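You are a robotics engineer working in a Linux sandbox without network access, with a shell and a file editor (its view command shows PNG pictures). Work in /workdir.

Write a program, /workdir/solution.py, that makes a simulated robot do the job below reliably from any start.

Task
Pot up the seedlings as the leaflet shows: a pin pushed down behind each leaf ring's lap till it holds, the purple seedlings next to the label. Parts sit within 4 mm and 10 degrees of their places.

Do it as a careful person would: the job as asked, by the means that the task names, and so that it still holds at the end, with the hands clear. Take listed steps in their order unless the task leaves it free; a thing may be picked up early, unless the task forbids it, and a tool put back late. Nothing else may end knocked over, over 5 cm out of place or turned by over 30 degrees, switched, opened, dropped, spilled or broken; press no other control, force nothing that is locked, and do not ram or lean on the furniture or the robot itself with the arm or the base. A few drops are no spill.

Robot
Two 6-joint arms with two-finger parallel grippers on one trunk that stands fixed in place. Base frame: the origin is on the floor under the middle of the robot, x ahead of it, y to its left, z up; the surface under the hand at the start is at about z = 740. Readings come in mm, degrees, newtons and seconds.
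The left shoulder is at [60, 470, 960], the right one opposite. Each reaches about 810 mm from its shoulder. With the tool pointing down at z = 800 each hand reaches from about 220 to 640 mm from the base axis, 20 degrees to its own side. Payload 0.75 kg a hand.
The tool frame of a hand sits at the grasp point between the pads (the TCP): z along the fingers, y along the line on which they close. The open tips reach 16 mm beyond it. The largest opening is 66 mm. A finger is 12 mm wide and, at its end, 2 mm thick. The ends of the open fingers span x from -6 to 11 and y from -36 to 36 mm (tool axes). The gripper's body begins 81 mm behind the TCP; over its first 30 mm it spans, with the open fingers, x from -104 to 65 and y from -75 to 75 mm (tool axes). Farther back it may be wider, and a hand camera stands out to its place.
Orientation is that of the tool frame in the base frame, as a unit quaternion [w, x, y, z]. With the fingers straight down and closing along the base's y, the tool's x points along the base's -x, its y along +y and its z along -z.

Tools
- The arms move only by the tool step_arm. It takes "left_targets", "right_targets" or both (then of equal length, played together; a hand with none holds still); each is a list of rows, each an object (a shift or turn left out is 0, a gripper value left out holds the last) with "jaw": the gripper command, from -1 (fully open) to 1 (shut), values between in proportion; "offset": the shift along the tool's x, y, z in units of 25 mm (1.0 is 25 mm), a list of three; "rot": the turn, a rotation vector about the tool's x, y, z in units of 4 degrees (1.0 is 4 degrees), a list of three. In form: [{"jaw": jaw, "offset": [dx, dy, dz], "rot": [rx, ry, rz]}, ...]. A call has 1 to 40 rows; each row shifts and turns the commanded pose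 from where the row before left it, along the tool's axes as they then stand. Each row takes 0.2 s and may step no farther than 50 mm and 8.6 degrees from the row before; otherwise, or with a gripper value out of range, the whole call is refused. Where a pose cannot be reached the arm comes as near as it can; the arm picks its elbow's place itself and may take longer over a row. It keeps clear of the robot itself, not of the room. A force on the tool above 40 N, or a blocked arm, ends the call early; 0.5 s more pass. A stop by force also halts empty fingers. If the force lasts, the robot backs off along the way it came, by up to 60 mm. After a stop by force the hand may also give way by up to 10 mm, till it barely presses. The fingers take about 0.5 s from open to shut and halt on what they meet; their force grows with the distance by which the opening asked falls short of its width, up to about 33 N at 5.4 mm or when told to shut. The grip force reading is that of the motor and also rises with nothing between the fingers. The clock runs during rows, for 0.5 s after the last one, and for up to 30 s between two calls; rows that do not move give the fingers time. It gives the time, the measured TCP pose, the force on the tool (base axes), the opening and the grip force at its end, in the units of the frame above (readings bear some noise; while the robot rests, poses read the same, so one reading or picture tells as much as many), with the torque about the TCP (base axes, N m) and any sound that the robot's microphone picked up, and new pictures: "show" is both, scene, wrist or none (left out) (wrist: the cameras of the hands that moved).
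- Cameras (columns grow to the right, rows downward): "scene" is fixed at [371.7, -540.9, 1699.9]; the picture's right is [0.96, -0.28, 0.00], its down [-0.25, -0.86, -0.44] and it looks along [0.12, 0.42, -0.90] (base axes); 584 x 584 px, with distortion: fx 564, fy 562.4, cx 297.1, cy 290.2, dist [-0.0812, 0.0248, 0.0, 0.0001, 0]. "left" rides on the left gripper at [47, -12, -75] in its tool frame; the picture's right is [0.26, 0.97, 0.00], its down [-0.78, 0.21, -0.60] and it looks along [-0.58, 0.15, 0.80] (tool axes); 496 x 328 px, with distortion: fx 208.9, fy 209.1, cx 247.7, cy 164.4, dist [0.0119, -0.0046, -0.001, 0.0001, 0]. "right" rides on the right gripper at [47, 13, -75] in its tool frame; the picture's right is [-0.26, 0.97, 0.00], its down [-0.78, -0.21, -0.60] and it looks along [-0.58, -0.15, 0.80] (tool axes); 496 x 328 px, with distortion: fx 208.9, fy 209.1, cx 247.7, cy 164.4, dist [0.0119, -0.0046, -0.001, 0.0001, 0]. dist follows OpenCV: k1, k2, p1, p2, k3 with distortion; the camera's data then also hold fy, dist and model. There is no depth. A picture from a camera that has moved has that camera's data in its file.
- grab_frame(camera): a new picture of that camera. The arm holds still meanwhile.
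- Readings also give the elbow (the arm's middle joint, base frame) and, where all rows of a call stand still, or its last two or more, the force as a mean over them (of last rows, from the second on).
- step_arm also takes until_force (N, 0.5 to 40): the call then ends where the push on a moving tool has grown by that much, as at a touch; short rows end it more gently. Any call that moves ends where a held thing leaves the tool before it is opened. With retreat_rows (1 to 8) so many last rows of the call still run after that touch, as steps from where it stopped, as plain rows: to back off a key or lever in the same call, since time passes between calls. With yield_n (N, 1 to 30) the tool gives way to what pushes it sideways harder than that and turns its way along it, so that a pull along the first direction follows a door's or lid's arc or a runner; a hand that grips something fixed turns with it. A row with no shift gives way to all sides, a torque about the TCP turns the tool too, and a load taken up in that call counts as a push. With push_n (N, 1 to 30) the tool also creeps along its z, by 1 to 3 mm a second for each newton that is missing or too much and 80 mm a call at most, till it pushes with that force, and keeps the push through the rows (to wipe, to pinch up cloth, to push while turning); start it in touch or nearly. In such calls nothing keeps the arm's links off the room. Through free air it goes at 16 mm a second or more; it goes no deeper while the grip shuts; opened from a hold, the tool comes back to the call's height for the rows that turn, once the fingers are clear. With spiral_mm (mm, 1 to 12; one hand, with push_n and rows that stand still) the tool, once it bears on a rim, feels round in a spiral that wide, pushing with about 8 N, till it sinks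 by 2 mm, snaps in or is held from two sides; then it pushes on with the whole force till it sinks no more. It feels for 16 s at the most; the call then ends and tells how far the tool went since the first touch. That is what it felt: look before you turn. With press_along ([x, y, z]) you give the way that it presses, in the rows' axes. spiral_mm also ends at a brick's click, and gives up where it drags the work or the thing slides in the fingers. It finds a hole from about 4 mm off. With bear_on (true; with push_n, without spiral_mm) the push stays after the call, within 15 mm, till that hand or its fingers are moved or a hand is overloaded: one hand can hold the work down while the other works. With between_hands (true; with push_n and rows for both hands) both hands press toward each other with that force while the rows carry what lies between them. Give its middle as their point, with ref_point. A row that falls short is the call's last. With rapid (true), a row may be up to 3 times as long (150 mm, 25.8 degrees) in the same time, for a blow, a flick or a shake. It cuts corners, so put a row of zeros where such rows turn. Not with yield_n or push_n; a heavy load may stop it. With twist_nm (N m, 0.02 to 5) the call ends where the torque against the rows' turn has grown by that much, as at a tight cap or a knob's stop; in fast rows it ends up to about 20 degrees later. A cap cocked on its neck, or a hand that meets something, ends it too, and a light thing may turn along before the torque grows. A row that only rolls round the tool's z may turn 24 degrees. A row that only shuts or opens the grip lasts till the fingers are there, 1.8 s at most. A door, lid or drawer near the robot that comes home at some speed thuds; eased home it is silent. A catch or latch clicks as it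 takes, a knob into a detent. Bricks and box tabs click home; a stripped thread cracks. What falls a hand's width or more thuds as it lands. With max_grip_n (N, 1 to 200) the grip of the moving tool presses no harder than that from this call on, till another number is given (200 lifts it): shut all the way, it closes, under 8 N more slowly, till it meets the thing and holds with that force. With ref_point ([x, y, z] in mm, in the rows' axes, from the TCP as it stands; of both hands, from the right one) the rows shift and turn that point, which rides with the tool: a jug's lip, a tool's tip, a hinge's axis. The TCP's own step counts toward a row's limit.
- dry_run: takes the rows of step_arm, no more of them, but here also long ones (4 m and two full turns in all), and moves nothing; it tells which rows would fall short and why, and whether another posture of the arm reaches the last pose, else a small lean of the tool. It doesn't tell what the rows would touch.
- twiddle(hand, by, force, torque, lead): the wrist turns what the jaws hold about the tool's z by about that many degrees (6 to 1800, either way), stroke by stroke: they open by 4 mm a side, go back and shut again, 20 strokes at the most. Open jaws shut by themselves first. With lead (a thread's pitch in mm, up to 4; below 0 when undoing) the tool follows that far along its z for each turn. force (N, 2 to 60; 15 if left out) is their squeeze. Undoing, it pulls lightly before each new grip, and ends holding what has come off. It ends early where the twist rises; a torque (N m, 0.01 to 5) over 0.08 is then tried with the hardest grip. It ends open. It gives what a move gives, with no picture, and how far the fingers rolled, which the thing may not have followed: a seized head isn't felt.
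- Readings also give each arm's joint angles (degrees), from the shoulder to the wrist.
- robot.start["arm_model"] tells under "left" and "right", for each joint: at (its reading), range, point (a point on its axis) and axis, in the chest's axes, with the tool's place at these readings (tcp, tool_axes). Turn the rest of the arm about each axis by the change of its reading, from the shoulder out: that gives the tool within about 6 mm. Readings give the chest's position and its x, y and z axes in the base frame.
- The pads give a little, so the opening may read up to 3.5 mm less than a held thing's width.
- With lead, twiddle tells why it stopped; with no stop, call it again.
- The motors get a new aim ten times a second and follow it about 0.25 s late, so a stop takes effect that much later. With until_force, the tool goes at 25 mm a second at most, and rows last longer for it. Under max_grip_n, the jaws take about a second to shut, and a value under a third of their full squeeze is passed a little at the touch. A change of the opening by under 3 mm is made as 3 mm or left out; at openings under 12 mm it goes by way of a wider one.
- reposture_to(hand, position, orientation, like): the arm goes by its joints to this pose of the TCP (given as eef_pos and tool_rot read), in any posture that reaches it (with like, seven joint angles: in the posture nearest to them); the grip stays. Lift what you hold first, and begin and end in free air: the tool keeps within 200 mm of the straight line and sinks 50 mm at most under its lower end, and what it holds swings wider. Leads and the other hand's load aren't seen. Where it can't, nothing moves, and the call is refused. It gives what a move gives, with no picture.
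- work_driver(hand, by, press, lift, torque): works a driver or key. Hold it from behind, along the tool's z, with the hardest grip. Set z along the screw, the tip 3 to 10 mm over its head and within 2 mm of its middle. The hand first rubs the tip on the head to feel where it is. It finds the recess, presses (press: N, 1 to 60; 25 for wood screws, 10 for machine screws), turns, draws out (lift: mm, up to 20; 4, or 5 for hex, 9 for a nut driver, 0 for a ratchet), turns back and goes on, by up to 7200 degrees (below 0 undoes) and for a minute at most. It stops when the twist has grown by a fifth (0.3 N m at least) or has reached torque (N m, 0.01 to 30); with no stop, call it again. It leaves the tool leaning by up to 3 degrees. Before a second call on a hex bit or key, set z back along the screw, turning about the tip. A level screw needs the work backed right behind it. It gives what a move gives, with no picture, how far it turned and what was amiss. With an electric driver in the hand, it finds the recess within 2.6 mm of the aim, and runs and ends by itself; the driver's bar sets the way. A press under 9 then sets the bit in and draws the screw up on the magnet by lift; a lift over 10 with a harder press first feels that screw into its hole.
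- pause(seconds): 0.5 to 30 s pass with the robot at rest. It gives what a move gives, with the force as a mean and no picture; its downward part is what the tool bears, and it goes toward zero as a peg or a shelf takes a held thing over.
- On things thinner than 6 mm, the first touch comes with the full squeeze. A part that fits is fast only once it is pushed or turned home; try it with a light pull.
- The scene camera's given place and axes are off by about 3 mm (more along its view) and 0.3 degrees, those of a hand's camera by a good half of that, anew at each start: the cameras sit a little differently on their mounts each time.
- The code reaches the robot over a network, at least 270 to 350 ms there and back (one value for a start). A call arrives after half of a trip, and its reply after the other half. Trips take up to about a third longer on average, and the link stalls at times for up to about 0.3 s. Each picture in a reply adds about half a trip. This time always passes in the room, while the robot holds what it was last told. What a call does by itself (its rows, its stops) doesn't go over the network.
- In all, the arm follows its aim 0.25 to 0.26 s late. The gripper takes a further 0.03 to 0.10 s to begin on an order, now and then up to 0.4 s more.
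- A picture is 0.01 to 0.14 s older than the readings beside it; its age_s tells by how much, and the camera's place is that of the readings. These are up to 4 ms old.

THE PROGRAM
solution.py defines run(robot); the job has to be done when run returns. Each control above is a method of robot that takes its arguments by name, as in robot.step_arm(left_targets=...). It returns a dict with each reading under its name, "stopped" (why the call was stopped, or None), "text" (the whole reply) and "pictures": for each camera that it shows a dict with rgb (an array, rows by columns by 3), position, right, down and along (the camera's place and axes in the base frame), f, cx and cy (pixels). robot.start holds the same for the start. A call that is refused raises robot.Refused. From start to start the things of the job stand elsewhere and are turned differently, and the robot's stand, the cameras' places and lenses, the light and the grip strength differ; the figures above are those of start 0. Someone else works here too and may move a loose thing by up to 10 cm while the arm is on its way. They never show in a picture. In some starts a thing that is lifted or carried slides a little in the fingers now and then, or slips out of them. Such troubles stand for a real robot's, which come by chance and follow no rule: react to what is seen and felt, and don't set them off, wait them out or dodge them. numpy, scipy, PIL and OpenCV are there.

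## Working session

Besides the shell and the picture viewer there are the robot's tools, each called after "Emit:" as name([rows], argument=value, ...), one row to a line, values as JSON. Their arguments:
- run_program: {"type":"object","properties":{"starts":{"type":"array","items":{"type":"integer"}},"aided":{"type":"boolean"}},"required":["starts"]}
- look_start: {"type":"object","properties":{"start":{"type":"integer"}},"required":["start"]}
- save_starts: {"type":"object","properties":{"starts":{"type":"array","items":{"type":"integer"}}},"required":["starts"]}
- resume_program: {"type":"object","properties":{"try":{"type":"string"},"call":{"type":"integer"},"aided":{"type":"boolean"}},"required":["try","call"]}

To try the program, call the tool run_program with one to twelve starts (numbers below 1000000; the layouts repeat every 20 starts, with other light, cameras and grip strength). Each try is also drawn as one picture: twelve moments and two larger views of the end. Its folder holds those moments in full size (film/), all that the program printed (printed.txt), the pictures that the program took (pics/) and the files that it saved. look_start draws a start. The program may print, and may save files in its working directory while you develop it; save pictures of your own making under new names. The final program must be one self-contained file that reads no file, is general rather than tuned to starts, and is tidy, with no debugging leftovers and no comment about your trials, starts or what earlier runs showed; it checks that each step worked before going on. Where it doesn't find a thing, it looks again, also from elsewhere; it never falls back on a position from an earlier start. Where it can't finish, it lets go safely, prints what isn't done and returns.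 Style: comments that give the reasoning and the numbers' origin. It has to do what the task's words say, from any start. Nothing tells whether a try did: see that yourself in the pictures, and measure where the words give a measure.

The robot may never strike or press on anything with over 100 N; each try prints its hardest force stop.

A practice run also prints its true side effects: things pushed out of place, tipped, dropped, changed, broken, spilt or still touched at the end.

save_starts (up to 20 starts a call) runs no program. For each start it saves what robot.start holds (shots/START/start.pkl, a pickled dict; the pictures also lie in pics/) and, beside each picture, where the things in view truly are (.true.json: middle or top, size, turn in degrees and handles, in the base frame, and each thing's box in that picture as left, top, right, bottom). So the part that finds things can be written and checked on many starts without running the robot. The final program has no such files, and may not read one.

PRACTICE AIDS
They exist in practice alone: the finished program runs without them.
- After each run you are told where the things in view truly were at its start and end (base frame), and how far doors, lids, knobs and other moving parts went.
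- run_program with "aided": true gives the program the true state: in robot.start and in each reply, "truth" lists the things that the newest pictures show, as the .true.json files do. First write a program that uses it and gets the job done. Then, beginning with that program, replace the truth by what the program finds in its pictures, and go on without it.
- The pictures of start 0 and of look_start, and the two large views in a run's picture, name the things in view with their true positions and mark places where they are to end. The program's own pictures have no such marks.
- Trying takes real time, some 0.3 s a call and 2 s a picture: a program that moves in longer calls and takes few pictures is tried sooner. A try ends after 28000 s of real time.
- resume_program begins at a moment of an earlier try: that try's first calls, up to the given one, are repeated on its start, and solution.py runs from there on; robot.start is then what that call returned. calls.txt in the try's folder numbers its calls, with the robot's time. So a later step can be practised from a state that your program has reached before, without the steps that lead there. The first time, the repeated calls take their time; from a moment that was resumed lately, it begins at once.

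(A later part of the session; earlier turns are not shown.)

Emit:
run_program(starts=[0], aided=true)

```text
start 0: the program ran to its end; ended at 41 s after 19 calls; force stops 0; side effects: none; picture: runs/003_start0/film.png
truly, at the start (base frame, mm): black potting tray middle [503.0, -23.0, 757.0], turned -97.0 degrees; rolled leaf ring middle [373.0, 390.0, 765.0], turned -78.0 degrees; green plug seedling middle [385.0, -238.0, 789.0], turned -86.0 degrees; rolled leaf ring middle [369.0, 315.0, 765.0], turned -133.0 degrees; green plug seedling middle [505.0, -309.0, 789.0], turned -86.0 degrees; rolled leaf ring middle [457.0, 384.0, 765.0], turned -33.0 degrees; green plug seedling middle [397.0, -397.0, 789.0], turned -86.0 degrees; rolled leaf ring middle [452.0, 308.0, 765.0], turned -88.0 degrees; purple plug seedling middle [499.0, -229.0, 789.0], turned -86.0 degrees; rolled leaf ring middle [539.0, 382.0, 765.0], turned -113.0 degrees; purple plug seedling middle [391.0, -317.0, 789.0], turned -86.0 degrees; rolled leaf ring middle [535.0, 302.0, 765.0], turned -58.0 degrees; purple plug seedling middle [516.0, -404.0, 789.0], turned 121.0 degrees; yellow row label middle [594.0, -282.0, 789.0], turned -86.0 degrees; parts board middle [475.0, -311.0, 754.0], turned -86.0 degrees; seed cloth middle [677.0, -500.0, 764.0], its own corners [[578.0, -481.0, 754.0], [652.0, -509.0, 741.0], [769.0, -518.0, 741.0], [669.0, -460.0, 778.0]], 14% lying open
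truly, at the end (base frame, mm): black potting tray middle [503.0, -23.0, 757.0], turned -97.0 degrees; rolled leaf ring middle [373.0, 390.0, 765.0], turned -78.0 degrees; rolled leaf ring middle [369.0, 315.0, 765.0], turned -133.0 degrees; green plug seedling middle [505.0, -309.0, 789.0], turned -86.0 degrees; rolled leaf ring middle [457.0, 384.0, 765.0], turned -33.0 degrees; green plug seedling middle [397.0, -397.0, 789.0], turned -86.0 degrees; rolled leaf ring middle [452.0, 308.0, 765.0], turned -88.0 degrees; purple plug seedling middle [499.0, -229.0, 789.0], turned -86.0 degrees; rolled leaf ring middle [539.0, 382.0, 765.0], turned -113.0 degrees; purple plug seedling middle [391.0, -317.0, 789.0], turned -86.0 degrees; rolled leaf ring middle [535.0, 302.0, 765.0], turned -58.0 degrees; purple plug seedling middle [516.0, -404.0, 789.0], turned 121.0 degrees; yellow row label middle [594.0, -282.0, 789.0], turned -86.0 degrees; parts board middle [475.0, -311.0, 754.0], turned -86.0 degrees; parts board middle [489.0, 314.0, 786.0], turned -93.0 degrees; seed cloth middle [677.0, -500.0, 764.0], its own corners [[578.0, -481.0, 754.0], [652.0, -509.0, 741.0], [769.0, -518.0, 741.0], [669.0, -460.0, 778.0]], 14% lying open
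, -1.6, -3.1] w 66.0 0.1 J [17.6, 22.4, 0.0, 107.0, -8.3, 32.6, 23.5] None
ring left t 10.1 cmd [452. 308. 830.] err [-2.6 -0.9  1.6] rot [-0.9  0.3  0.3] F [-8.1, 4.0, 1.1] w 66.0 0.0 J [22.3, 24.7, 0.0, 101.4, 1.2, 54.0, 22.0] None
ring left t 11.3 cmd [452. 308. 805.] err [ 1.8 -2.8  5.4] rot [-1.1 -0.2  0.5] F [1.3, -0.3, 3.1] w 66.0 0.1 J [22.3, 27.5, 0.0, 101.4, 1.3, 50.5, 21.9] None
ring left t 13.5 cmd [452. 308. 820.] err [-2.7 -4.   0.2] rot [-0.7  0.  -0. ] F [-12.1, 2.9, 2.3] w 66.0 0.1 J [18.6, 44.0, 0.0, 74.0, 9.7, 90.5, 15.8] None
pin left t 15.5 cmd [452. 235. 820.] err [-2.6 -1.3 -6. ] rot [-0.5  1.3 -0.2] F [10.0, -4.6, -2.9] w 66.0 0.0 J [30.8, 32.2, 0.0, 92.0, 1.3, 56.7, 29.8] None
pin left t 17.8 cmd [452. 235. 820.] err [-2.7 -0.8 -6.3] rot [-0.3  1.1  0. ] F [8.4, -4.5, -2.7] w 0.0 23.8 J [30.8, 32.1, 0.0, 92.3, 1.2, 56.4, 30.1] None
pin left t 20.8 cmd [452. 235. 820.] err [-2.5 -0.8 -6.3] rot [-0.5  1.   0.5] F [5.6, -3.3, -3.7] w 66.0 0.1 J [30.8, 32.1, 0.0, 92.3, 1.1, 56.3, -29.4] None
a right t 22.8 cmd [ 400. -330.  950.] err [ 2.4 -0.7  6.6] rot [ 0.2 -0.6  0. ] F [2.1, -0.4, 2.8] w 66.0 0.1 J [22.2, 4.7, 0.0, 104.3, -0.1, 70.4, 22.1] None
tray left t 25.6 cmd [480.  20. 850.] err [-4.7 20.  -3.3] rot [-0.3  0.7 -2.8] F [-7.3, 7.3, 1.2] w 66.0 0.1 J [45.8, 67.7, 0.0, 17.0, 0.7, 95.6, 13.0] None
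tray left t 26.9 cmd [540.   0. 830.] err [-63.9  39.1  18.6] rot [-0.6  0.4 -2.8] F [-6.2, 5.6, 1.2] w 66.0 0.1 J [45.8, 67.8, 0.0, 16.5, 0.7, 95.6, 13.0] None
leaflet left t 29.2 cmd [540.  60. 950.] err [-63.2  37.5   7.8] rot [-0.   0.9 -2.9] F [8.4, -8.7, -0.4] w 66.0 0.2 J [45.5, 24.3, 0.0, 80.4, -14.0, 48.9, 29.6] None
leaflet left t 30.8 cmd [600.  60. 950.] err [-65.6  40.4  14.8] rot [-0.6  0.6 -2.5] F [-10.1, 8.7, -1.4] w 66.0 0.0 J [40.7, 32.0, 0.0, 66.6, -10.3, 53.3, 22.4] None
leaflet left t 32.8 cmd [600. -40. 950.] err [-67.9  39.4  17.3] rot [-0.1  0.4 -2.5] F [-13.8, 13.9, -3.6] w 66.0 0.1 J [46.9, 52.2, 0.0, 29.5, -7.2, 69.6, 15.3] None
a left t 36.9 cmd [400. 330. 950.] err [-48.7  43.2  13.6] rot [-1.   0.  -2.5] F [7.0, -2.6, 0.9] w 66.0 0.0 J [17.7, -6.7, 0.0, 116.5, 1.1, 69.9, 14.7] None
seed right t 38.4 cmd [ 391. -317.  870.] err [ 3.1 -1.3  6.8] rot [ 0.2 -0.9  0. ] F [2.3, -0.4, 3.8] w 66.0 0.1 J [24.5, 10.8, 0.0, 113.0, -0.2, 55.3, 24.6] None
label right t 40.8 cmd [ 560. -282.  870.] err [-2.   3.3 -0.1] rot [-0.2  0.1  0.1] F [-14.6, -5.5, -1.6] w 66.0 0.1 J [21.1, 41.7, 0.0, 62.8, -0.2, 75.8, 21.0] None
```

```bash
cd /workdir; ls runs/003_start0 runs/003_start0/pics; head -c 3500 runs/003_start0/printed.txt; cat runs/003_start0/calls.txt | cut -c1-200 | head -8
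```

```text
runs/003_start0:
calls.txt
film
film.png
log.pkl
pics
printed.txt
solution.py

runs/003_start0/pics:
000_left.json
000_left.png
000_right.json
000_right.png
000_scene.json
000_scene.png
001_left.json
001_left.png
001_scene.json
001_scene.png
003_left.json
003_left.png
004_left.json
004_left.png
005_left.json
005_left.png
007_left.json
007_left.png
008_left.json
008_left.png
009_left.json
009_left.png
011_left.json
011_left.png
012_left.json
012_left.png
014_right.json
014_right.png
015_left.json
015_left.png
016_left.json
016_left.png
018_left.json
018_left.png
019_left.json
019_left.png
020_left.json
020_left.png
023_right.json
023_right.png
025_right.json
025_right.png
025_scene.json
025_scene.png
a left t 3.4 cmd [400. 330. 950.] err [-1.2 -3.5 -3.5] rot [-0.5  0.6  0.3] F [7.2, -4.2, 0.2] w 66.0 0.1 J [22.6, 5.7, 0.0, 105.1, 0.7, 69.6, 22.6] None
time: 3.4
left_eef_pos: [398.8, 326.5, 946.5]
left_tool_rot: [-0.005, -0.003, 1.0, -0.004]
left_force: [7.2, -4.2, 0.2]
left_torque: [0.1, 0.02, 0.07]
left_width: 66.0
left_grip_force: 0.1
left_joint angles: [22.6, 5.7, 0.0, 105.1, 0.7, 69.6, 22.6]
left_elbow: [142.0, 435.9, 1252.9]
right_eef_pos: [409.0, -330.2, 1072.5]
right_tool_rot: [-0.009, -0.002, 1.0, -0.003]
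right_force: [3.4, 1.0, 2.7]
right_torque: [-0.06, 0.1, -0.03]
right_width: 66.0
right_grip_force: 0.1
right_joint angles: [21.8, 4.0, 0.0, 82.7, 0.1, 94.3, 21.5]
right_elbow: [135.0, -440.1, 1255.0]
left joints allow a turn about the tool's z of: [190.0, -150.0]
chest position: [0.1, -0.1, 960.1]
chest axes: [[1.0, 0.0, 0.0], [0.0, 1.0, 0.0], [0.0, 0.0, 1.0]]
still left t 4.8 cmd [400. 330. 950.] err [-1.8 -3.7 -4.8] rot [-0.7  0.7  0.1] F [8.2, -4.0, -0.5] w 66.0 0.1 J [22.6, 5.6, 0.0, 105.4, 1.0, 69.4, 22.3] None
card left t 6.4 cmd [470. 340. 860.] err [-7.4 -3.1  0.5] rot [-0.8  0.6  0.1] F [-8.6, 2.0, 0.8] w 66.0 0.1 J [17.8, 22.2, 0.0, 98.9, 1.1, 59.3, 17.4] None
card2 left t 8.3 cmd [510. 350. 840.] err [-3.2 -5.2 -4.9] rot [-1.1  1.2 -0.5] F [7.1, -1.6, -3.1] w 66.0 0.1 J [17.6, 22.4, 0.0, 107.0, -8.3, 32.6, 23.5] None
ring left t 10.1 cmd [452. 308. 830.] err [-2.6 -0.9  1.6] rot [-0.9  0.3  0.3] F [-8.1, 4.0, 1.1] w 66.0 0.0 J [22.3, 24.7, 0.0, 101.4, 1.2, 54.0, 22.0] None
ring left t 11.3 cmd [452. 308. 805.] err [ 1.8 -2.8  5.4] rot [-1.1 -0.2  0.5] F [1.3, -0.3, 3.1] w 66.0 0.1 J [22.3, 27.5, 0.0, 101.4, 1.3, 50.5, 21.9] None
ring left t 13.5 cmd [452. 308. 820.] err [-2.7 -4.   0.2] rot [-0.7  0.  -0. ] F [-12.1, 2.9, 2.3] w 66.0 0.1 J [18.6, 44.0, 0.0, 74.0, 9.7, 90.5, 15.8] None
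pin left t 15.5 cmd [452. 235. 820.] err [-2.6 -1.3 -6. ] rot [-0.5  1.3 -0.2] F [10.0, -4.6, -2.9] w 66.0 0.0 J [30.8, 32.2, 0.0, 92.0, 1.3, 56.7, 29.8] None
pin left t 17.8 cmd [452. 235. 820.] err [-2.7 -0.8 -6.3] rot [-0.3  1.1  0. ] F [8.4, -4.5, -2.7] w 0.0 23.8 J [30.8, 32.1, 0.0, 92.3, 1.2, 56.4, 30.1] None
pin left t 20.8 cmd [452. 235. 820.] err [-2.5 -0.8 -6.3] rot [-0.5  1.   0.5] F [5.6, -3.3, -3.7] w 66.0 0.1 J [30.8, 32.1, 0.0, 92.3, 1.1, 56.3, -29.4] None
a right t 22.8 cmd [ 400. -330.  950.] err [ 2.4 -0.7  6.6] rot [ 0.2 -0.6  0. ] F [2.1, -0.4, 2.8] w 66.0 0.1 J [22.2, 4.7, 0.0, 104.3, -0.1, 70.4, 22.1] None
tray left t 25.6 cmd [480.  20. 850.] err [-4.7 20.  -3.3] rot [-0.3  0.7 -2.8] F [-7.3, 7.3, 1.2] w 66.0 0.1 J [45.8, 67.7, 0.0, 17.0, 0.7, 95.6, 13.0] None
tray left t 26.9 cmd [540.   0. 830.] err [-63.9  39.1  18.6] rot [-0.6  0.4 -2.8] F [-6.2, 5.6, 1.2] w 66.0 0.1 J [45.8, 67.8, 0.0, 16.5, 0.7, 95.6, 13.0] None
leaflet left t 29.2 cmd [540.  60. 950.] err [-63.2  37.5   7.8] rot [-0.   0.9 -2.9] F [8.4, -8.7, -0.4] w 66.0 0.2 J [45.5, 24.3, 0.0, 80.4, -14.0, 48.9, 29.6] None
leaflet left t 30.8 cmd [600.  60. 950.] err [-65.6  40.4  14.8] rot [-0.6  0.6 -2.5] F [-10.1, 8.7, -1.4] w 66.0 0.0 J [40.7, 32.0, 0.0, 66.6, -10.3, 53.3, 22.4] None
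leaflet left t 32.8 cmd [600. -40. 950.] err [-67.9  39.4  17.3] rot [-0.1  0.4 -2.5] F [-13.8, 13.9, -3.6] w 66.0 0.1 J [46.9, 52.2, 0.0, 29.5, -7.2, 69.6, 15.3] None
a left t 36.9 cmd [400. 330. 950.] err [-48.7  43.2  13.6] rot [-1.   0.  -2.5] F [7.0, -2.6, 0.9] w 66.0 0.0 J [17.7, -6.7, 0.0, 116.5, 1.1, 69.9, 14.7] None
seed right t 38.4 cmd [ 391. -317.  870.] e1 3.4 s step_arm
2 4.8 s step_arm
3 6.4 s step_arm
4 8.3 s step_arm
5 10.1 s step_arm
6 11.3 s step_arm
7 13.5 s step_arm
8 15.5 s step_arm
```

View /workdir/runs/003_start0/film.png

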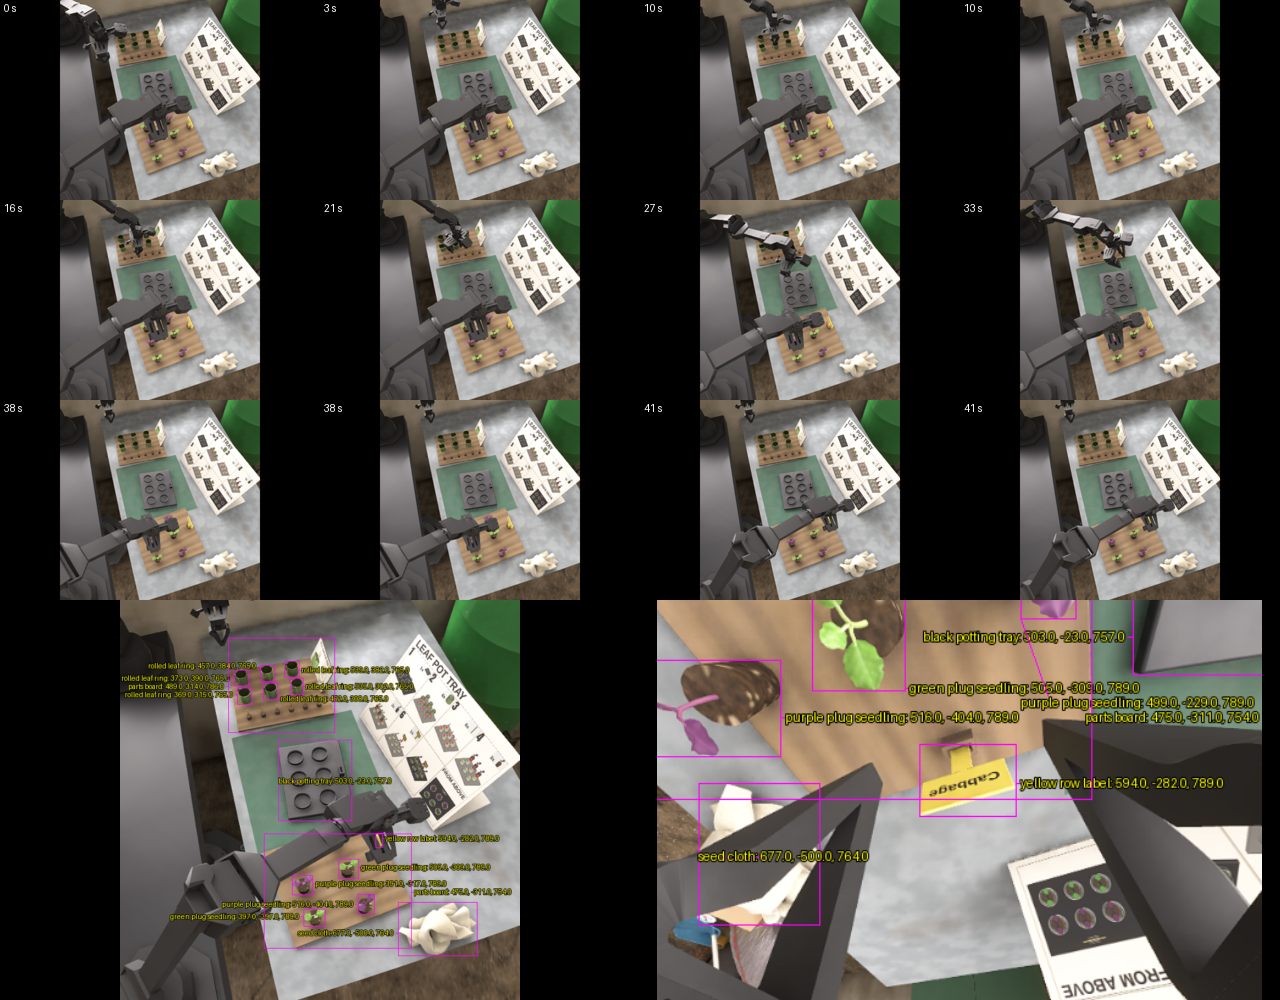

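```bash
cd /workdir; cat > dev/mont.py <<'EOF'
import sys,cv2,numpy as np
# usage: mont.py out scale cols files...
out,sc,cols=sys.argv[1],float(sys.argv[2]),int(sys.argv[3])
ims=[]
for f in sys.argv[4:]:
    crop=None
    if '@' in f: f,c=f.split('@'); crop=[int(x) for x in c.split(',')]
    im=cv2.imread(f)
    if crop: im=im[crop[1]:crop[3],crop[0]:crop[2]]
    im=cv2.resize(im,None,fx=sc,fy=sc,interpolation=cv2.INTER_CUBIC)
    cv2.putText(im,f.split('/')[-1][:-4],(3,14),0,0.5,(0,255,255),1)
    ims.append(im)
h=max(i.shape[0] for i in ims);w=max(i.shape[1] for i in ims)
ims=[cv2.copyMakeBorder(i,0,h-i.shape[0],0,w-i.shape[1],0) for i in ims]
while len(ims)%cols: ims.append(np.zeros_like(ims[0]))
cv2.imwrite(out,np.vstack([np.hstack(ims[i:i+cols]) for i in range(0,len(ims),cols)]))
EOF
P=runs/003_start0/pics; python3 dev/mont.py tmp/a.png 1.6 2 $P/001_left.png $P/003_left.png $P/004_left.png $P/005_left.png $P/007_left.png $P/008_left.png;  python3 dev/mont.py tmp/b.png 1.6 2 $P/009_left.png $P/011_left.png $P/012_left.png $P/015_left.png $P/019_left.png $P/023_right.png
```

```text
(no output)
```

View /workdir/tmp/a.png

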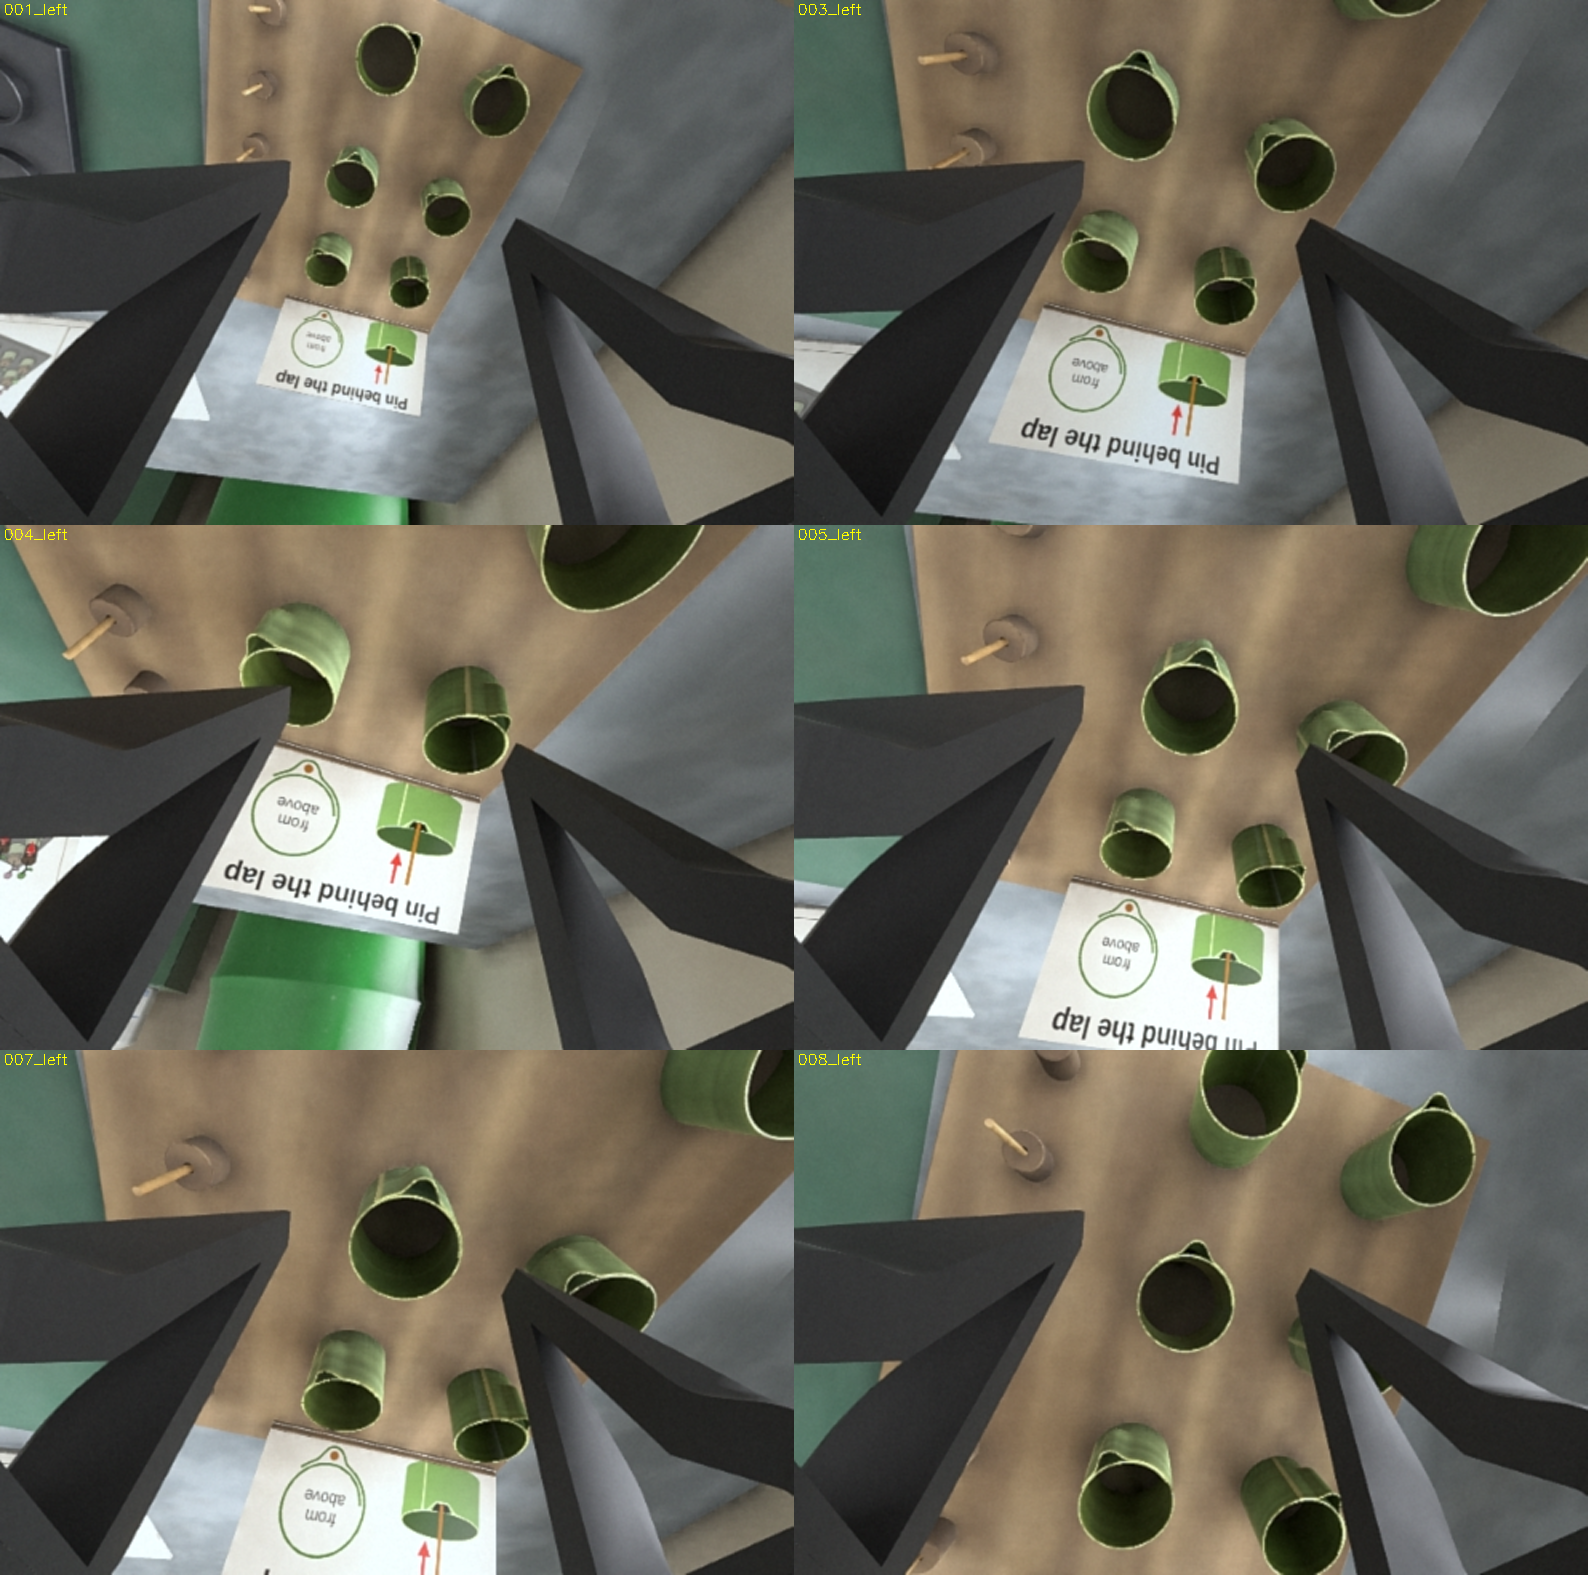

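View /workdir/tmp/b.png

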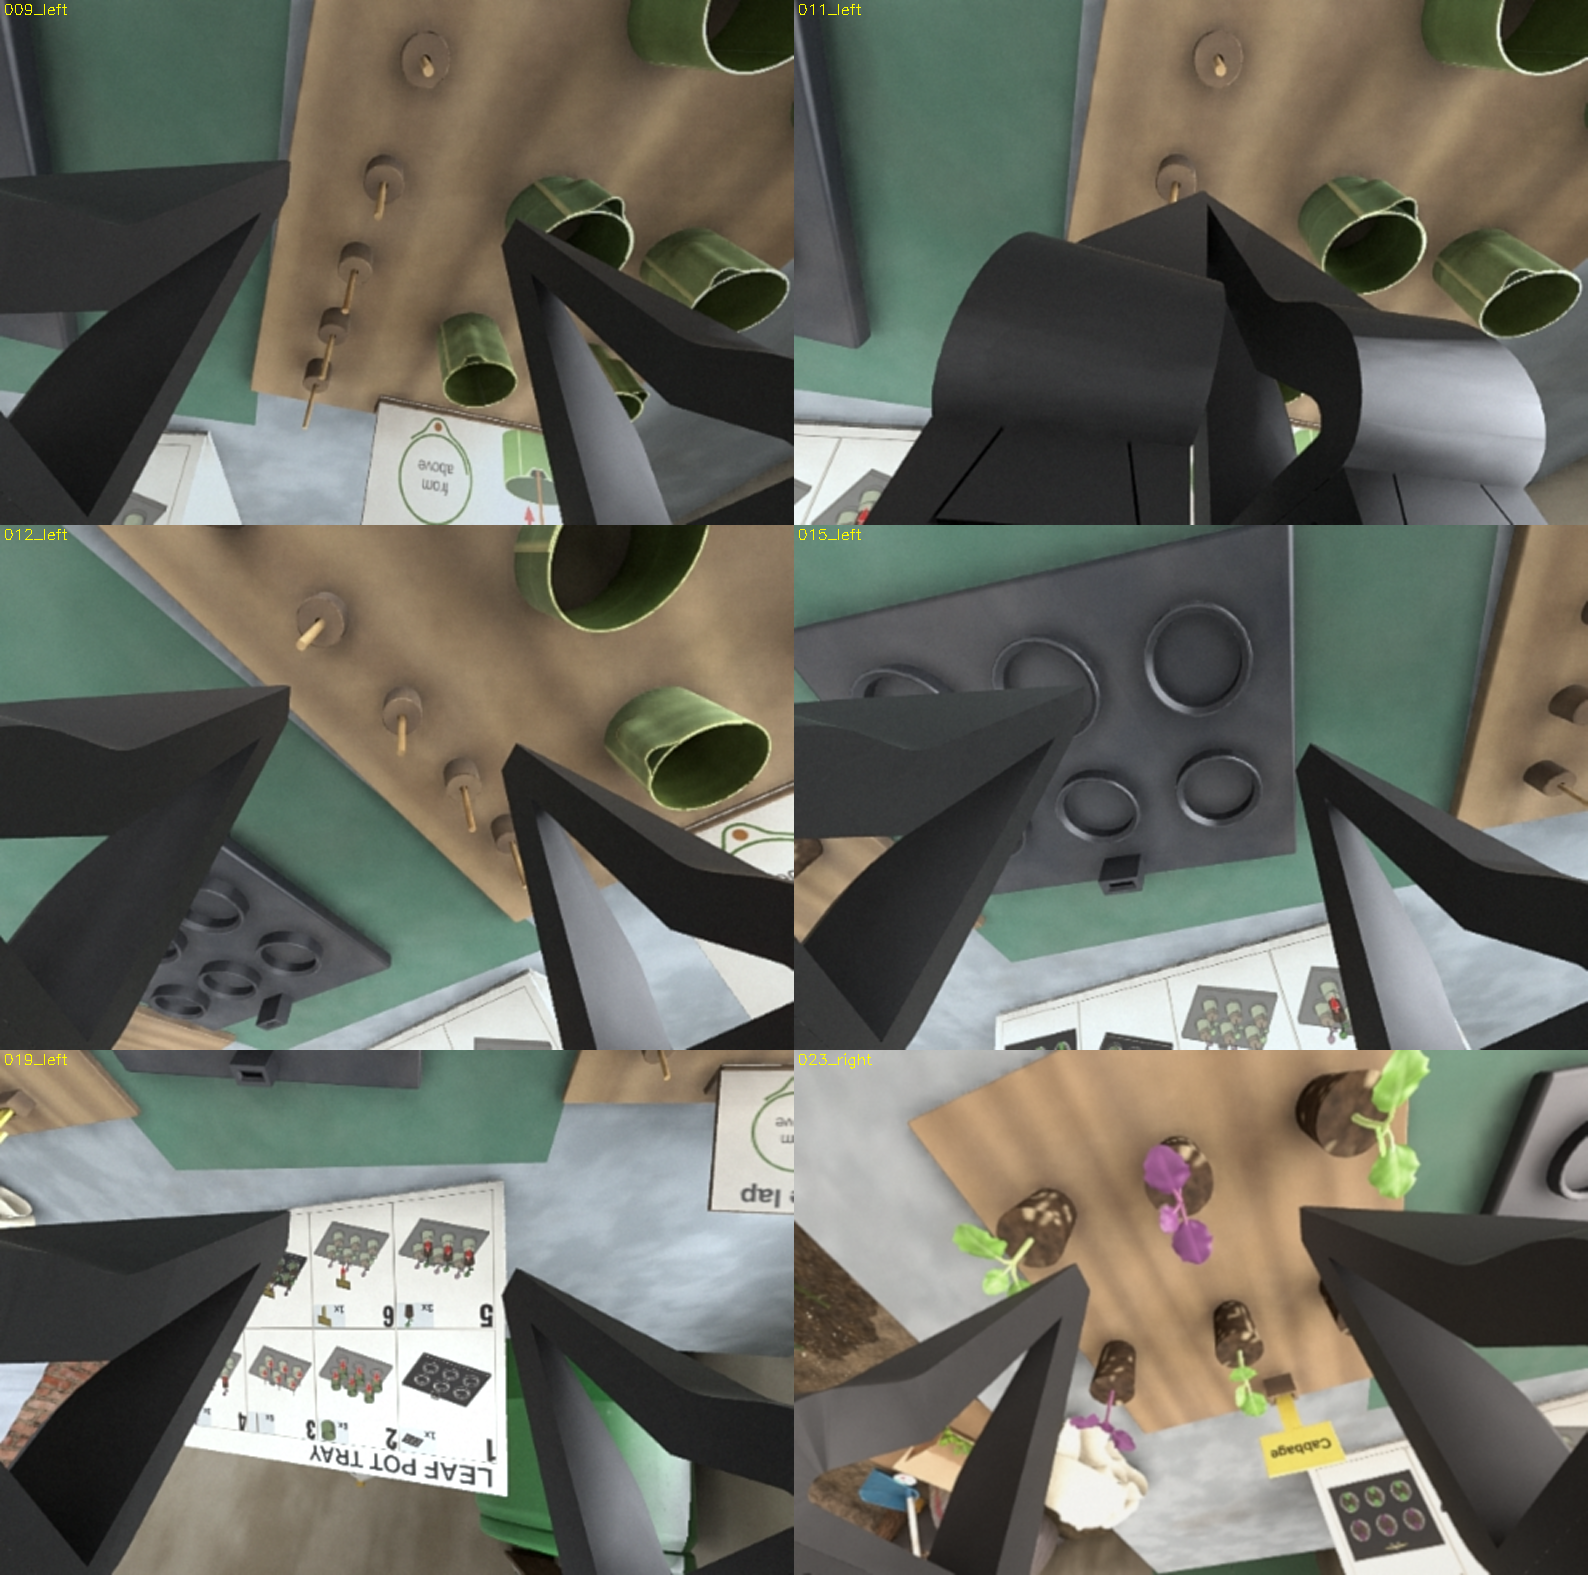

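```bash
cd /workdir; python3 -c "
import pickle
L=pickle.load(open('runs/003_start0/log.pkl','rb'))
seen=set()
for tag,r in L:
    for t in r.get('truth',[]) or []:
        k=(t['name'],tuple(t['centre']))
        if k not in seen:
            seen.add(k); print(tag,t)
print(L[0][1].keys())
for tag,r in L[11:15]: print(r['text'][:900]); print()
"; P=runs/003_start0/pics; python3 dev/mont.py tmp/a.png 6 2 $P/007_left.png@195,55,315,175 $P/008_left.png@190,95,310,215 $P/004_left.png@130,170,250,290@ 2>/dev/null; python3 dev/mont.py tmp/a.png 6 2 $P/007_left.png@195,55,315,175 $P/008_left.png@190,95,310,215 $P/004_left.png@130,130,250,250 $P/007_left.png@60,10,180,130
```

```text
a {'name': 'black potting tray', 'centre': [503.0, -23.0, 757.0], 'size': [230.0, 180.0, 34.0], 'yaw': -97.0, 'tilt': 0, 'foot_top_z': [740.0, 774.0]}
a {'name': 'rolled leaf ring', 'centre': [373.0, 390.0, 765.0], 'size': [38.0, 43.0, 34.0], 'yaw': -78.0, 'tilt': 0, 'foot_top_z': [748.0, 782.0]}
a {'name': 'green plug seedling', 'centre': [385.0, -238.0, 789.0], 'size': [33.0, 46.0, 81.0], 'yaw': -86.0, 'tilt': 0, 'foot_top_z': [748.0, 829.0]}
a {'name': 'rolled leaf ring', 'centre': [369.0, 315.0, 765.0], 'size': [38.0, 43.0, 34.0], 'yaw': -133.0, 'tilt': 0, 'foot_top_z': [748.0, 782.0]}
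a {'name': 'green plug seedling', 'centre': [505.0, -309.0, 789.0], 'size': [33.0, 46.0, 81.0], 'yaw': -86.0, 'tilt': 0, 'foot_top_z': [748.0, 829.0]}
a {'name': 'rolled leaf ring', 'centre': [457.0, 384.0, 765.0], 'size': [38.0, 43.0, 34.0], 'yaw': -33.0, 'tilt': 0, 'foot_top_z': [748.0, 782.0]}
a {'name': 'green plug seedling', 'centre': [397.0, -397.0, 789.0], 'size': [33.0, 46.0, 81.0], 'yaw': -86.0, 'tilt': 0, 'foot_top_z': [748.0, 829.0]}
a {'name': 'rolled leaf ring', 'centre': [452.0, 308.0, 765.0], 'size': [38.0, 43.0, 34.0], 'yaw': -88.0, 'tilt': 0, 'foot_top_z': [748.0, 782.0]}
a {'name': 'purple plug seedling', 'centre': [499.0, -229.0, 789.0], 'size': [33.0, 46.0, 81.0], 'yaw': -86.0, 'tilt': 0, 'foot_top_z': [748.0, 829.0]}
a {'name': 'rolled leaf ring', 'centre': [539.0, 382.0, 765.0], 'size': [38.0, 43.0, 34.0], 'yaw': -113.0, 'tilt': 0, 'foot_top_z': [748.0, 782.0]}
a {'name': 'purple plug seedling', 'centre': [391.0, -317.0, 789.0], 'size': [33.0, 46.0, 81.0], 'yaw': -86.0, 'tilt': 0, 'foot_top_z': [748.0, 829.0]}
a {'name': 'rolled leaf ring', 'centre': [535.0, 302.0, 765.0], 'size': [38.0, 43.0, 34.0], 'yaw': -58.0, 'tilt': 0, 'foot_top_z': [748.0, 782.0]}
a {'name': 'purple plug seedling', 'centre': [516.0, -404.0, 789.0], 'size': [33.0, 46.0, 81.0], 'yaw': 121.0, 'tilt': 0, 'foot_top_z': [748.0, 829.0]}
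a {'name': 'yellow row label', 'centre': [594.0, -282.0, 789.0], 'size': [56.0, 2.0, 82.0], 'yaw': -86.0, 'tilt': 2, 'foot_top_z': [748.0, 830.0]}
a {'name': 'palm rib pin', 'centre': [367.0, 235.0, 768.0], 'size': [3.0, 3.0, 40.0], 'yaw': 177.0, 'tilt': 2, 'foot_top_z': [748.0, 788.0]}
a {'name': 'palm rib pin', 'centre': [411.0, 233.0, 768.0], 'size': [3.0, 3.0, 40.0], 'yaw': 177.0, 'tilt': 2, 'foot_top_z': [748.0, 788.0]}
card {'name': 'palm rib pin', 'centre': [455.0, 230.0, 768.0], 'size': [3.0, 3.0, 40.0], 'yaw': 177.0, 'tilt': 2, 'foot_top_z': [748.0, 788.0]}
card {'name': 'palm rib pin', 'centre': [499.0, 228.0, 768.0], 'size': [3.0, 3.0, 40.0], 'yaw': 177.0, 'tilt': 2, 'foot_top_z': [748.0, 788.0]}
card2 {'name': 'palm rib pin', 'centre': [543.0, 225.0, 768.0], 'size': [3.0, 3.0, 40.0], 'yaw': 177.0, 'tilt': 2, 'foot_top_z': [748.0, 788.0]}
card2 {'name': 'parts board', 'centre': [489.0, 314.0, 786.0], 'size': [250.0, 316.0, 92.0], 'yaw': -93.0, 'tilt': 0, 'foot_top_z': [740.0, 832.0]}
ring {'name': 'palm rib pin', 'centre': [587.0, 223.0, 768.0], 'size': [3.0, 3.0, 40.0], 'yaw': 177.0, 'tilt': 2, 'foot_top_z': [748.0, 788.0]}
tray {'name': 'parts board', 'centre': [475.0, -311.0, 754.0], 'size': [250.0, 300.0, 28.0], 'yaw': -86.0, 'tilt': 0, 'foot_top_z': [740.0, 768.0]}
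leaflet {'name': 'leaflet', 'centre': [823.0, -42.0, 873.0], 'size': [420.0, 193.0, 265.0], 'yaw': -81.0, 'tilt': 0, 'foot_top_z': [740.0, 1005.0]}
label {'name': 'seed cloth', 'centre': [677.0, -500.0, 764.0], 'corners': [[627.0, -546.0, 748.0], [769.0, -518.0, 741.0], [728.0, -454.0, 753.0], [578.0, -481.0, 754.0]], 'top_z': 813.0, 'own_corners': [[578.0, -481.0, 754.0], [652.0, -509.0, 741.0], [769.0, -518.0, 741.0], [669.0, -460.0, 778.0]], 'lies_open': 0.14}
dict_keys(['stopped', 'text', 'time', 'left_eef_pos', 'left_tool_rot', 'left_force', 'left_torque', 'left_width', 'left_grip_force', 'left_joint angles', 'left_elbow', 'right_eef_pos', 'right_tool_rot', 'right_force', 'right_torque', 'right_width', 'right_grip_force', 'right_joint angles', 'right_elbow', "left joints allow a turn about the tool's z of", 'chest position', 'chest axes', 'truth', 'pictures'])
time: 25.6
left_eef_pos: [475.3, 40.0, 846.7]
left_tool_rot: [-0.005, 0.282, 0.959, -0.004]
left_force: [-7.3, 7.3, 1.2]
left_torque: [-0.09, -0.03, -0.06]
left_width: 66.0
left_grip_force: 0.1
left_joint angles: [45.8, 67.7, 0.0, 17.0, 0.7, 95.6, 13.0]
left_elbow: [268.9, 255.0, 1019.2]
left hand out of reach, approached as far as the arm can: row 8 (row 8: joint 2 at its end (1 is at the shoulder); short by 19.0 mm and 3.0 degrees)
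right_eef_pos: [402.1, -331.1, 955.2]
right_tool_rot: [0.006, 0.0, 1.0, 0.001]
right_force: [2.8, 0.9, 3.8]
right_torque: [0.01, 0.1, 0.1]
right_width: 66.0
right_grip_force: 0.1
right_joint angles: [22.2, 4.7, 0.0, 104.6, -0.1, 70.0, 22.2]
right_elbow: [138.0, -437.9, 1254.0]
left joints allow a turn about the tool's z of: [180.0, -160.0]
chest position: [0.1, -0.1, 960.1]
chest axes: [[1.0, 0.0, 0.0], [0.0, 1.0, 0.0], [0.0, 0.0, 1.0]]

time: 26.9
left_eef_pos: [476.1, 39.1, 848.6]
left_tool_rot: [-0.002, 0.282, 0.959, -0.006]
left_force: [-6.2, 5.6, 1.2]
left_torque: [-0.05, 0.07, -0.09]
left_width: 66.0
left_grip_force: 0.1
left_joint angles: [45.8, 67.8, 0.0, 16.5, 0.7, 95.6, 13.0]
left_elbow: [269.1, 254.9, 1018.1]
left hand out of reach, approached as far as the arm can: row 1 (row 1: joint 2 at its end (1 is at the shoulder); short by 23.0 mm and 0.0 degrees)
right_eef_pos: [402.1, -331.1, 955.2]
right_tool_rot: [0.006, 0.0, 1.0, 0.001]
right_force: [3.2, 0.1, 4.3]
right_torque: [0.0, 0.12, 0.09]
right_width: 66.0
right_grip_force: 0.1
right_joint angles: [22.2, 4.7, 0.0, 104.6, -0.1, 70.0, 22.2]
right_elbow: [138.0, -437.9, 1254.0]
left joints allow a turn about the tool's z of: [180.0, -160.0]
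chest position: [0.1, -0.1, 960.1]
chest axes: [[1.0, 0.0, 0.0], [0.0, 1.0, 0.0], [0.0, 0.0, 1.0]]

time: 29.2
left_eef_pos: [476.8, 97.5, 957.8]
left_tool_rot: [0.246, 0.191, 0.949, -0.053]
left_force: [8.4, -8.7, -0.4]
left_torque: [0.02, 0.12, -0.06]
left_width: 66.0
left_grip_force: 0.2
left_joint angles: [45.5, 24.3, 0.0, 80.4, -14.0, 48.9, 29.6]
left_elbow: [185.0, 343.1, 1209.0]
right_eef_pos: [402.1, -331.0, 955.2]
right_tool_rot: [0.006, 0.0, 1.0, 0.001]
right_force: [3.0, -1.1, 4.4]
right_torque: [-0.01, 0.11, 0.11]
right_width: 66.0
right_grip_force: 0.1
right_joint angles: [22.2, 4.7, 0.0, 104.6, -0.1, 70.0, 22.2]
right_elbow: [138.0, -437.9, 1254.0]
left joints allow a turn about the tool's z of: [200.0, -140.0]
chest position: [0.1, -0.1, 960.1]
chest axes: [[1.0, 0.0, 0.0], [0.0, 1.0, 0.0], [0.0, 0.0, 1.0]]

time: 30.8
left_eef_pos: [534.4, 100.4, 964.8]
left_tool_rot: [0.25, 0.187, 0.948, -0.056]
left_force: [-10.1, 8.7, -1.4]
left_torque: [-0.08, -0.06, 0.04]
left_width: 66.0
left_grip_force: 0.0
left_joint angles: [40.7, 32.0, 0.0, 66.6, -10.3, 53.3, 22.4]
left_elbow: [218.9, 333.8, 1183.0]
right_eef_pos: [402.1, -331.0, 955.2]
right_tool_rot: [0.006, 0.0, 1.0, 0.001]
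right_force: [1.6, 0.2, 3.8]
right_torque: [-0.01, 0.12, 0.13]
right_width: 66.0
right_grip_force: 0.1
right_joint angles: [22.2, 4.7, 0.0, 104.6, -0.1, 70.0, 22.2]
right_elbow: [138.0, -437.9, 1254.0]
left joints allow a turn about the tool's z of: [190.0, -150.0]
chest position: [0.1, -0.1, 960.1]
chest axes: [[1.0, 0.0, 0.0], [0.0, 1.0, 0.0], [0.0, 0.0, 1.0]]
```

View /workdir/tmp/a.png

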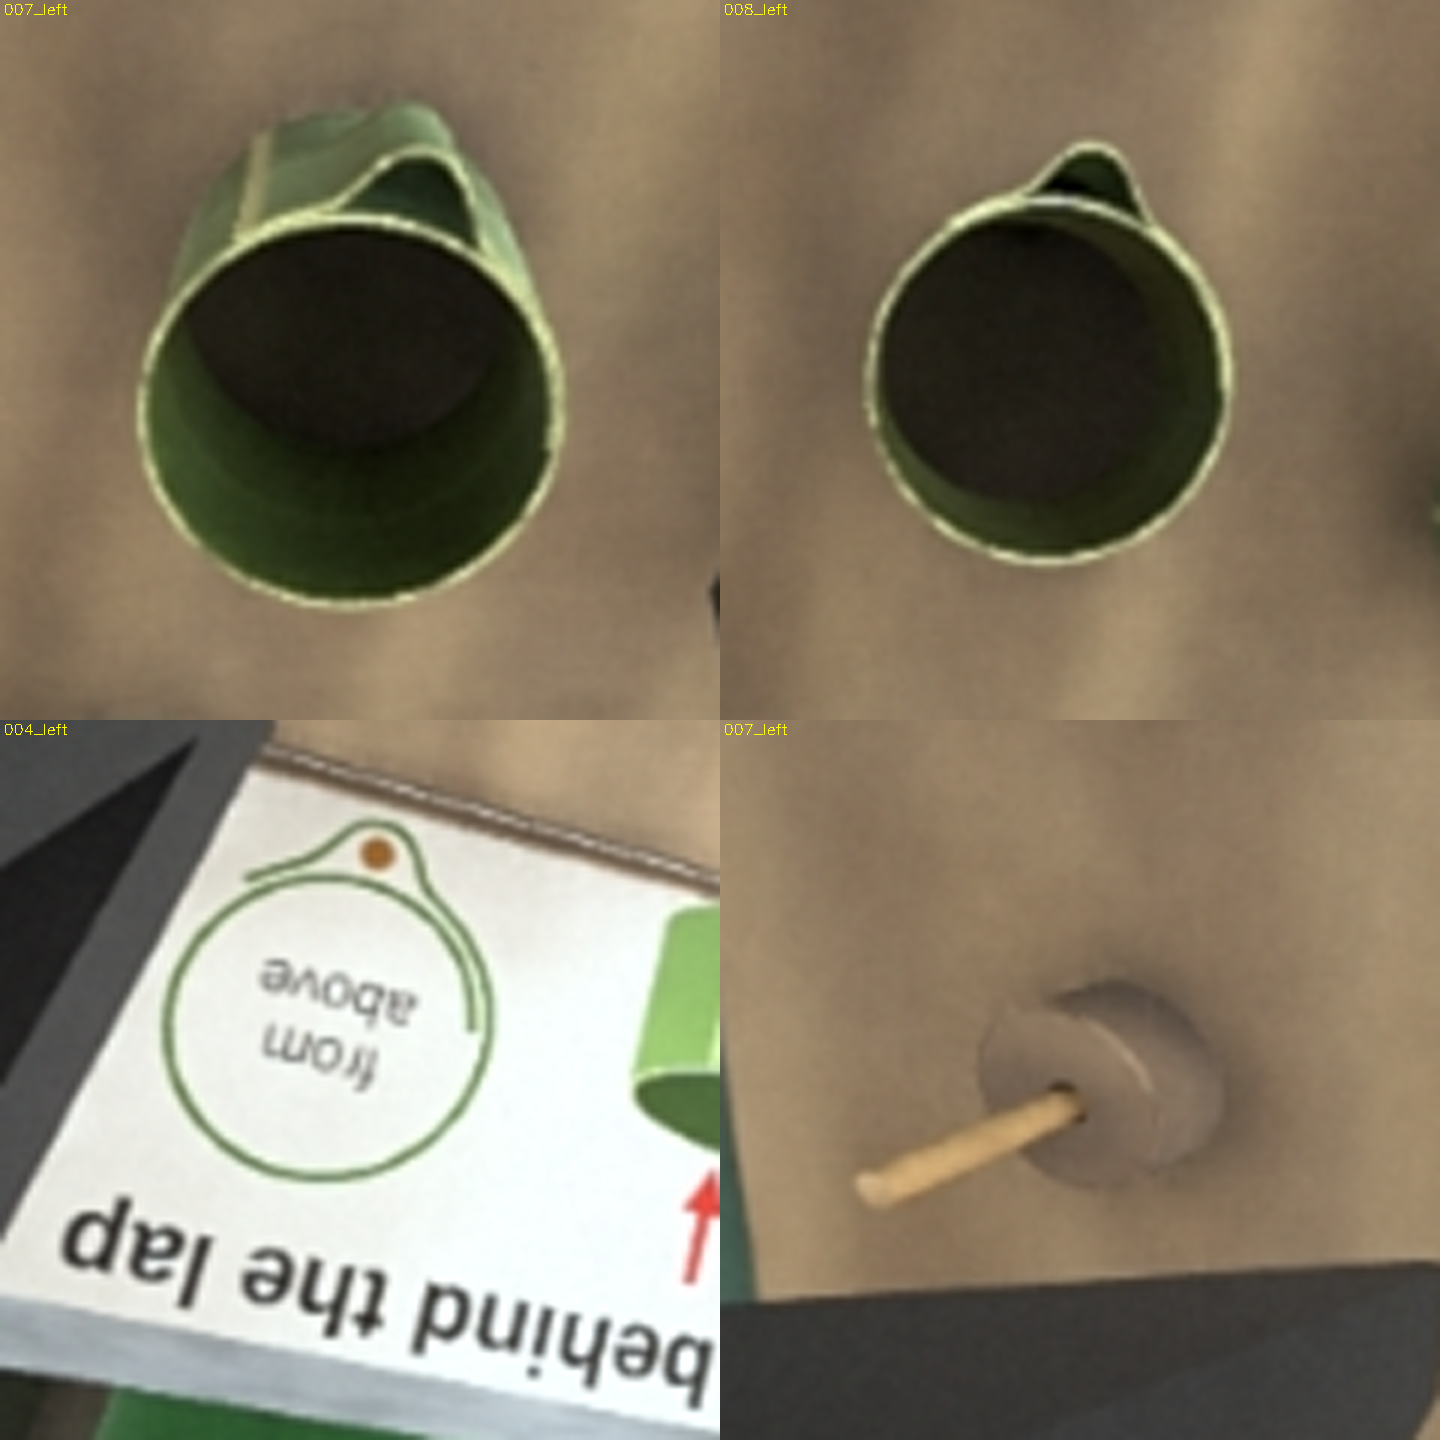

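```bash
cd /workdir; cat > dev/kin.py <<'EOF'
import numpy as np, pickle, json
from scipy.spatial.transform import Rotation as Rot
def fk(m,q):
    T=np.eye(4)
    for a,p,ax,qi in zip(m['at'],m['point'],m['axis'],q):
        ax=np.array(ax);p=np.array(p)
        if np.linalg.norm(ax)<.5: continue
        R=Rot.from_rotvec(ax/np.linalg.norm(ax)*np.radians(qi-a)).as_matrix()
        A=np.eye(4);A[:3,:3]=R;A[:3,3]=p-R@p
        T=T@A
    B=np.eye(4);B[:3,:3]=np.array(m['tool_axes']).T;B[:3,3]=m['tcp']
    T=T@B;T[2,3]+=960
    return T
if __name__=='__main__':
    d=pickle.load(open('shots/0/start.pkl','rb'))
    L=pickle.load(open('runs/003_start0/log.pkl','rb'))
    for tag,r in L:
        for s in('left',):
            T=fk(d['arm_model'][s],r[s+'_joint angles'])
            q=r[s+'_tool_rot'];R=Rot.from_quat([*q[1:],q[0]]).as_matrix()
            print(tag,(T[:3,3]-r[s+'_eef_pos']).round(1),np.degrees(Rot.from_matrix(T[:3,:3]@R.T).as_rotvec()).round(2))
    for s in range(20):
        for c in('scene','left','right'):
            for t in json.load(open(f'shots/{s}/pics/000_{c}.true.json'))['things']:
                if t['name']=='leaflet': print(s,c,t)
EOF
python3 dev/kin.py | cut -c1-200; python3 - <<'EOF'
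import json
names=set()
for s in range(20):
    for c in('scene','left','right'):
        for t in json.load(open(f'/workdir/shots/{s}/pics/000_{c}.true.json'))['things']: names.add((t['name'],tuple(t.get('size',[])),t.get('tilt')))
print(sorted(names,key=str))
EOF
```

```text
a [ 0.2 -0.1 -0.2] [ 0.01  0.01 -0.06]
still [-0.4 -0.5  0.3] [-0.02  0.   -0.02]
card [0.1 0.3 0.1] [0.03 0.06 0.09]
card2 [-0.2 -0.2  0.1] [ 0.02 -0.04  0.  ]
ring [-0.7 -0.2 -0.4] [0.06 0.08 0.1 ]
ring [-0.1 -0.5  0.1] [-0.01  0.01  0.  ]
ring [ 0.  -0.6  0.3] [-0.01 -0.08 -0.14]
pin [-0.3 -0.1 -0.2] [-0.01  0.02 -0.01]
pin [-0.6 -0.  -0.4] [-0.1   0.01  0.01]
pin [-0.4  0.1 -0.4] [ 0.05  0.09 -0.06]
a [-0.4  0.1 -0.4] [-0.   -0.   -0.06]
tray [-0.3 -0.4 -0. ] [-0.01 -0.01 -0.05]
tray [-0.2 -0.4 -0.4] [ 0.02 -0.02 -0.05]
leaflet [0.2 0.1 0.4] [-0.01  0.05  0.14]
leaflet [-0.4 -0.4 -0.5] [ 0.02  0.04 -0.04]
leaflet [ 0.1  0.2 -0.9] [-0.04  0.11  0.08]
a [ 0.5 -0.2 -0.1] [-0.04 -0.04 -0.06]
seed [ 0.5 -0.4  0.1] [ 0.07 -0.04 -0.05]
label [ 0.6  0.  -0. ] [ 0.07 -0.04  0.05]
[('black potting tray', (230.0, 180.0, 34.0), 0), ('green plug seedling', (33.0, 46.0, 81.0), 0), ('palm rib pin', (3.0, 3.0, 40.0), 2), ('parts board', (250.0, 300.0, 28.0), 0), ('parts board', (250.0, 316.0, 92.0), 0), ('purple plug seedling', (33.0, 46.0, 81.0), 0), ('rolled leaf ring', (38.0, 43.0, 34.0), 0), ('seed cloth', (), None), ('yellow row label', (56.0, 2.0, 82.0), 2)]
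```

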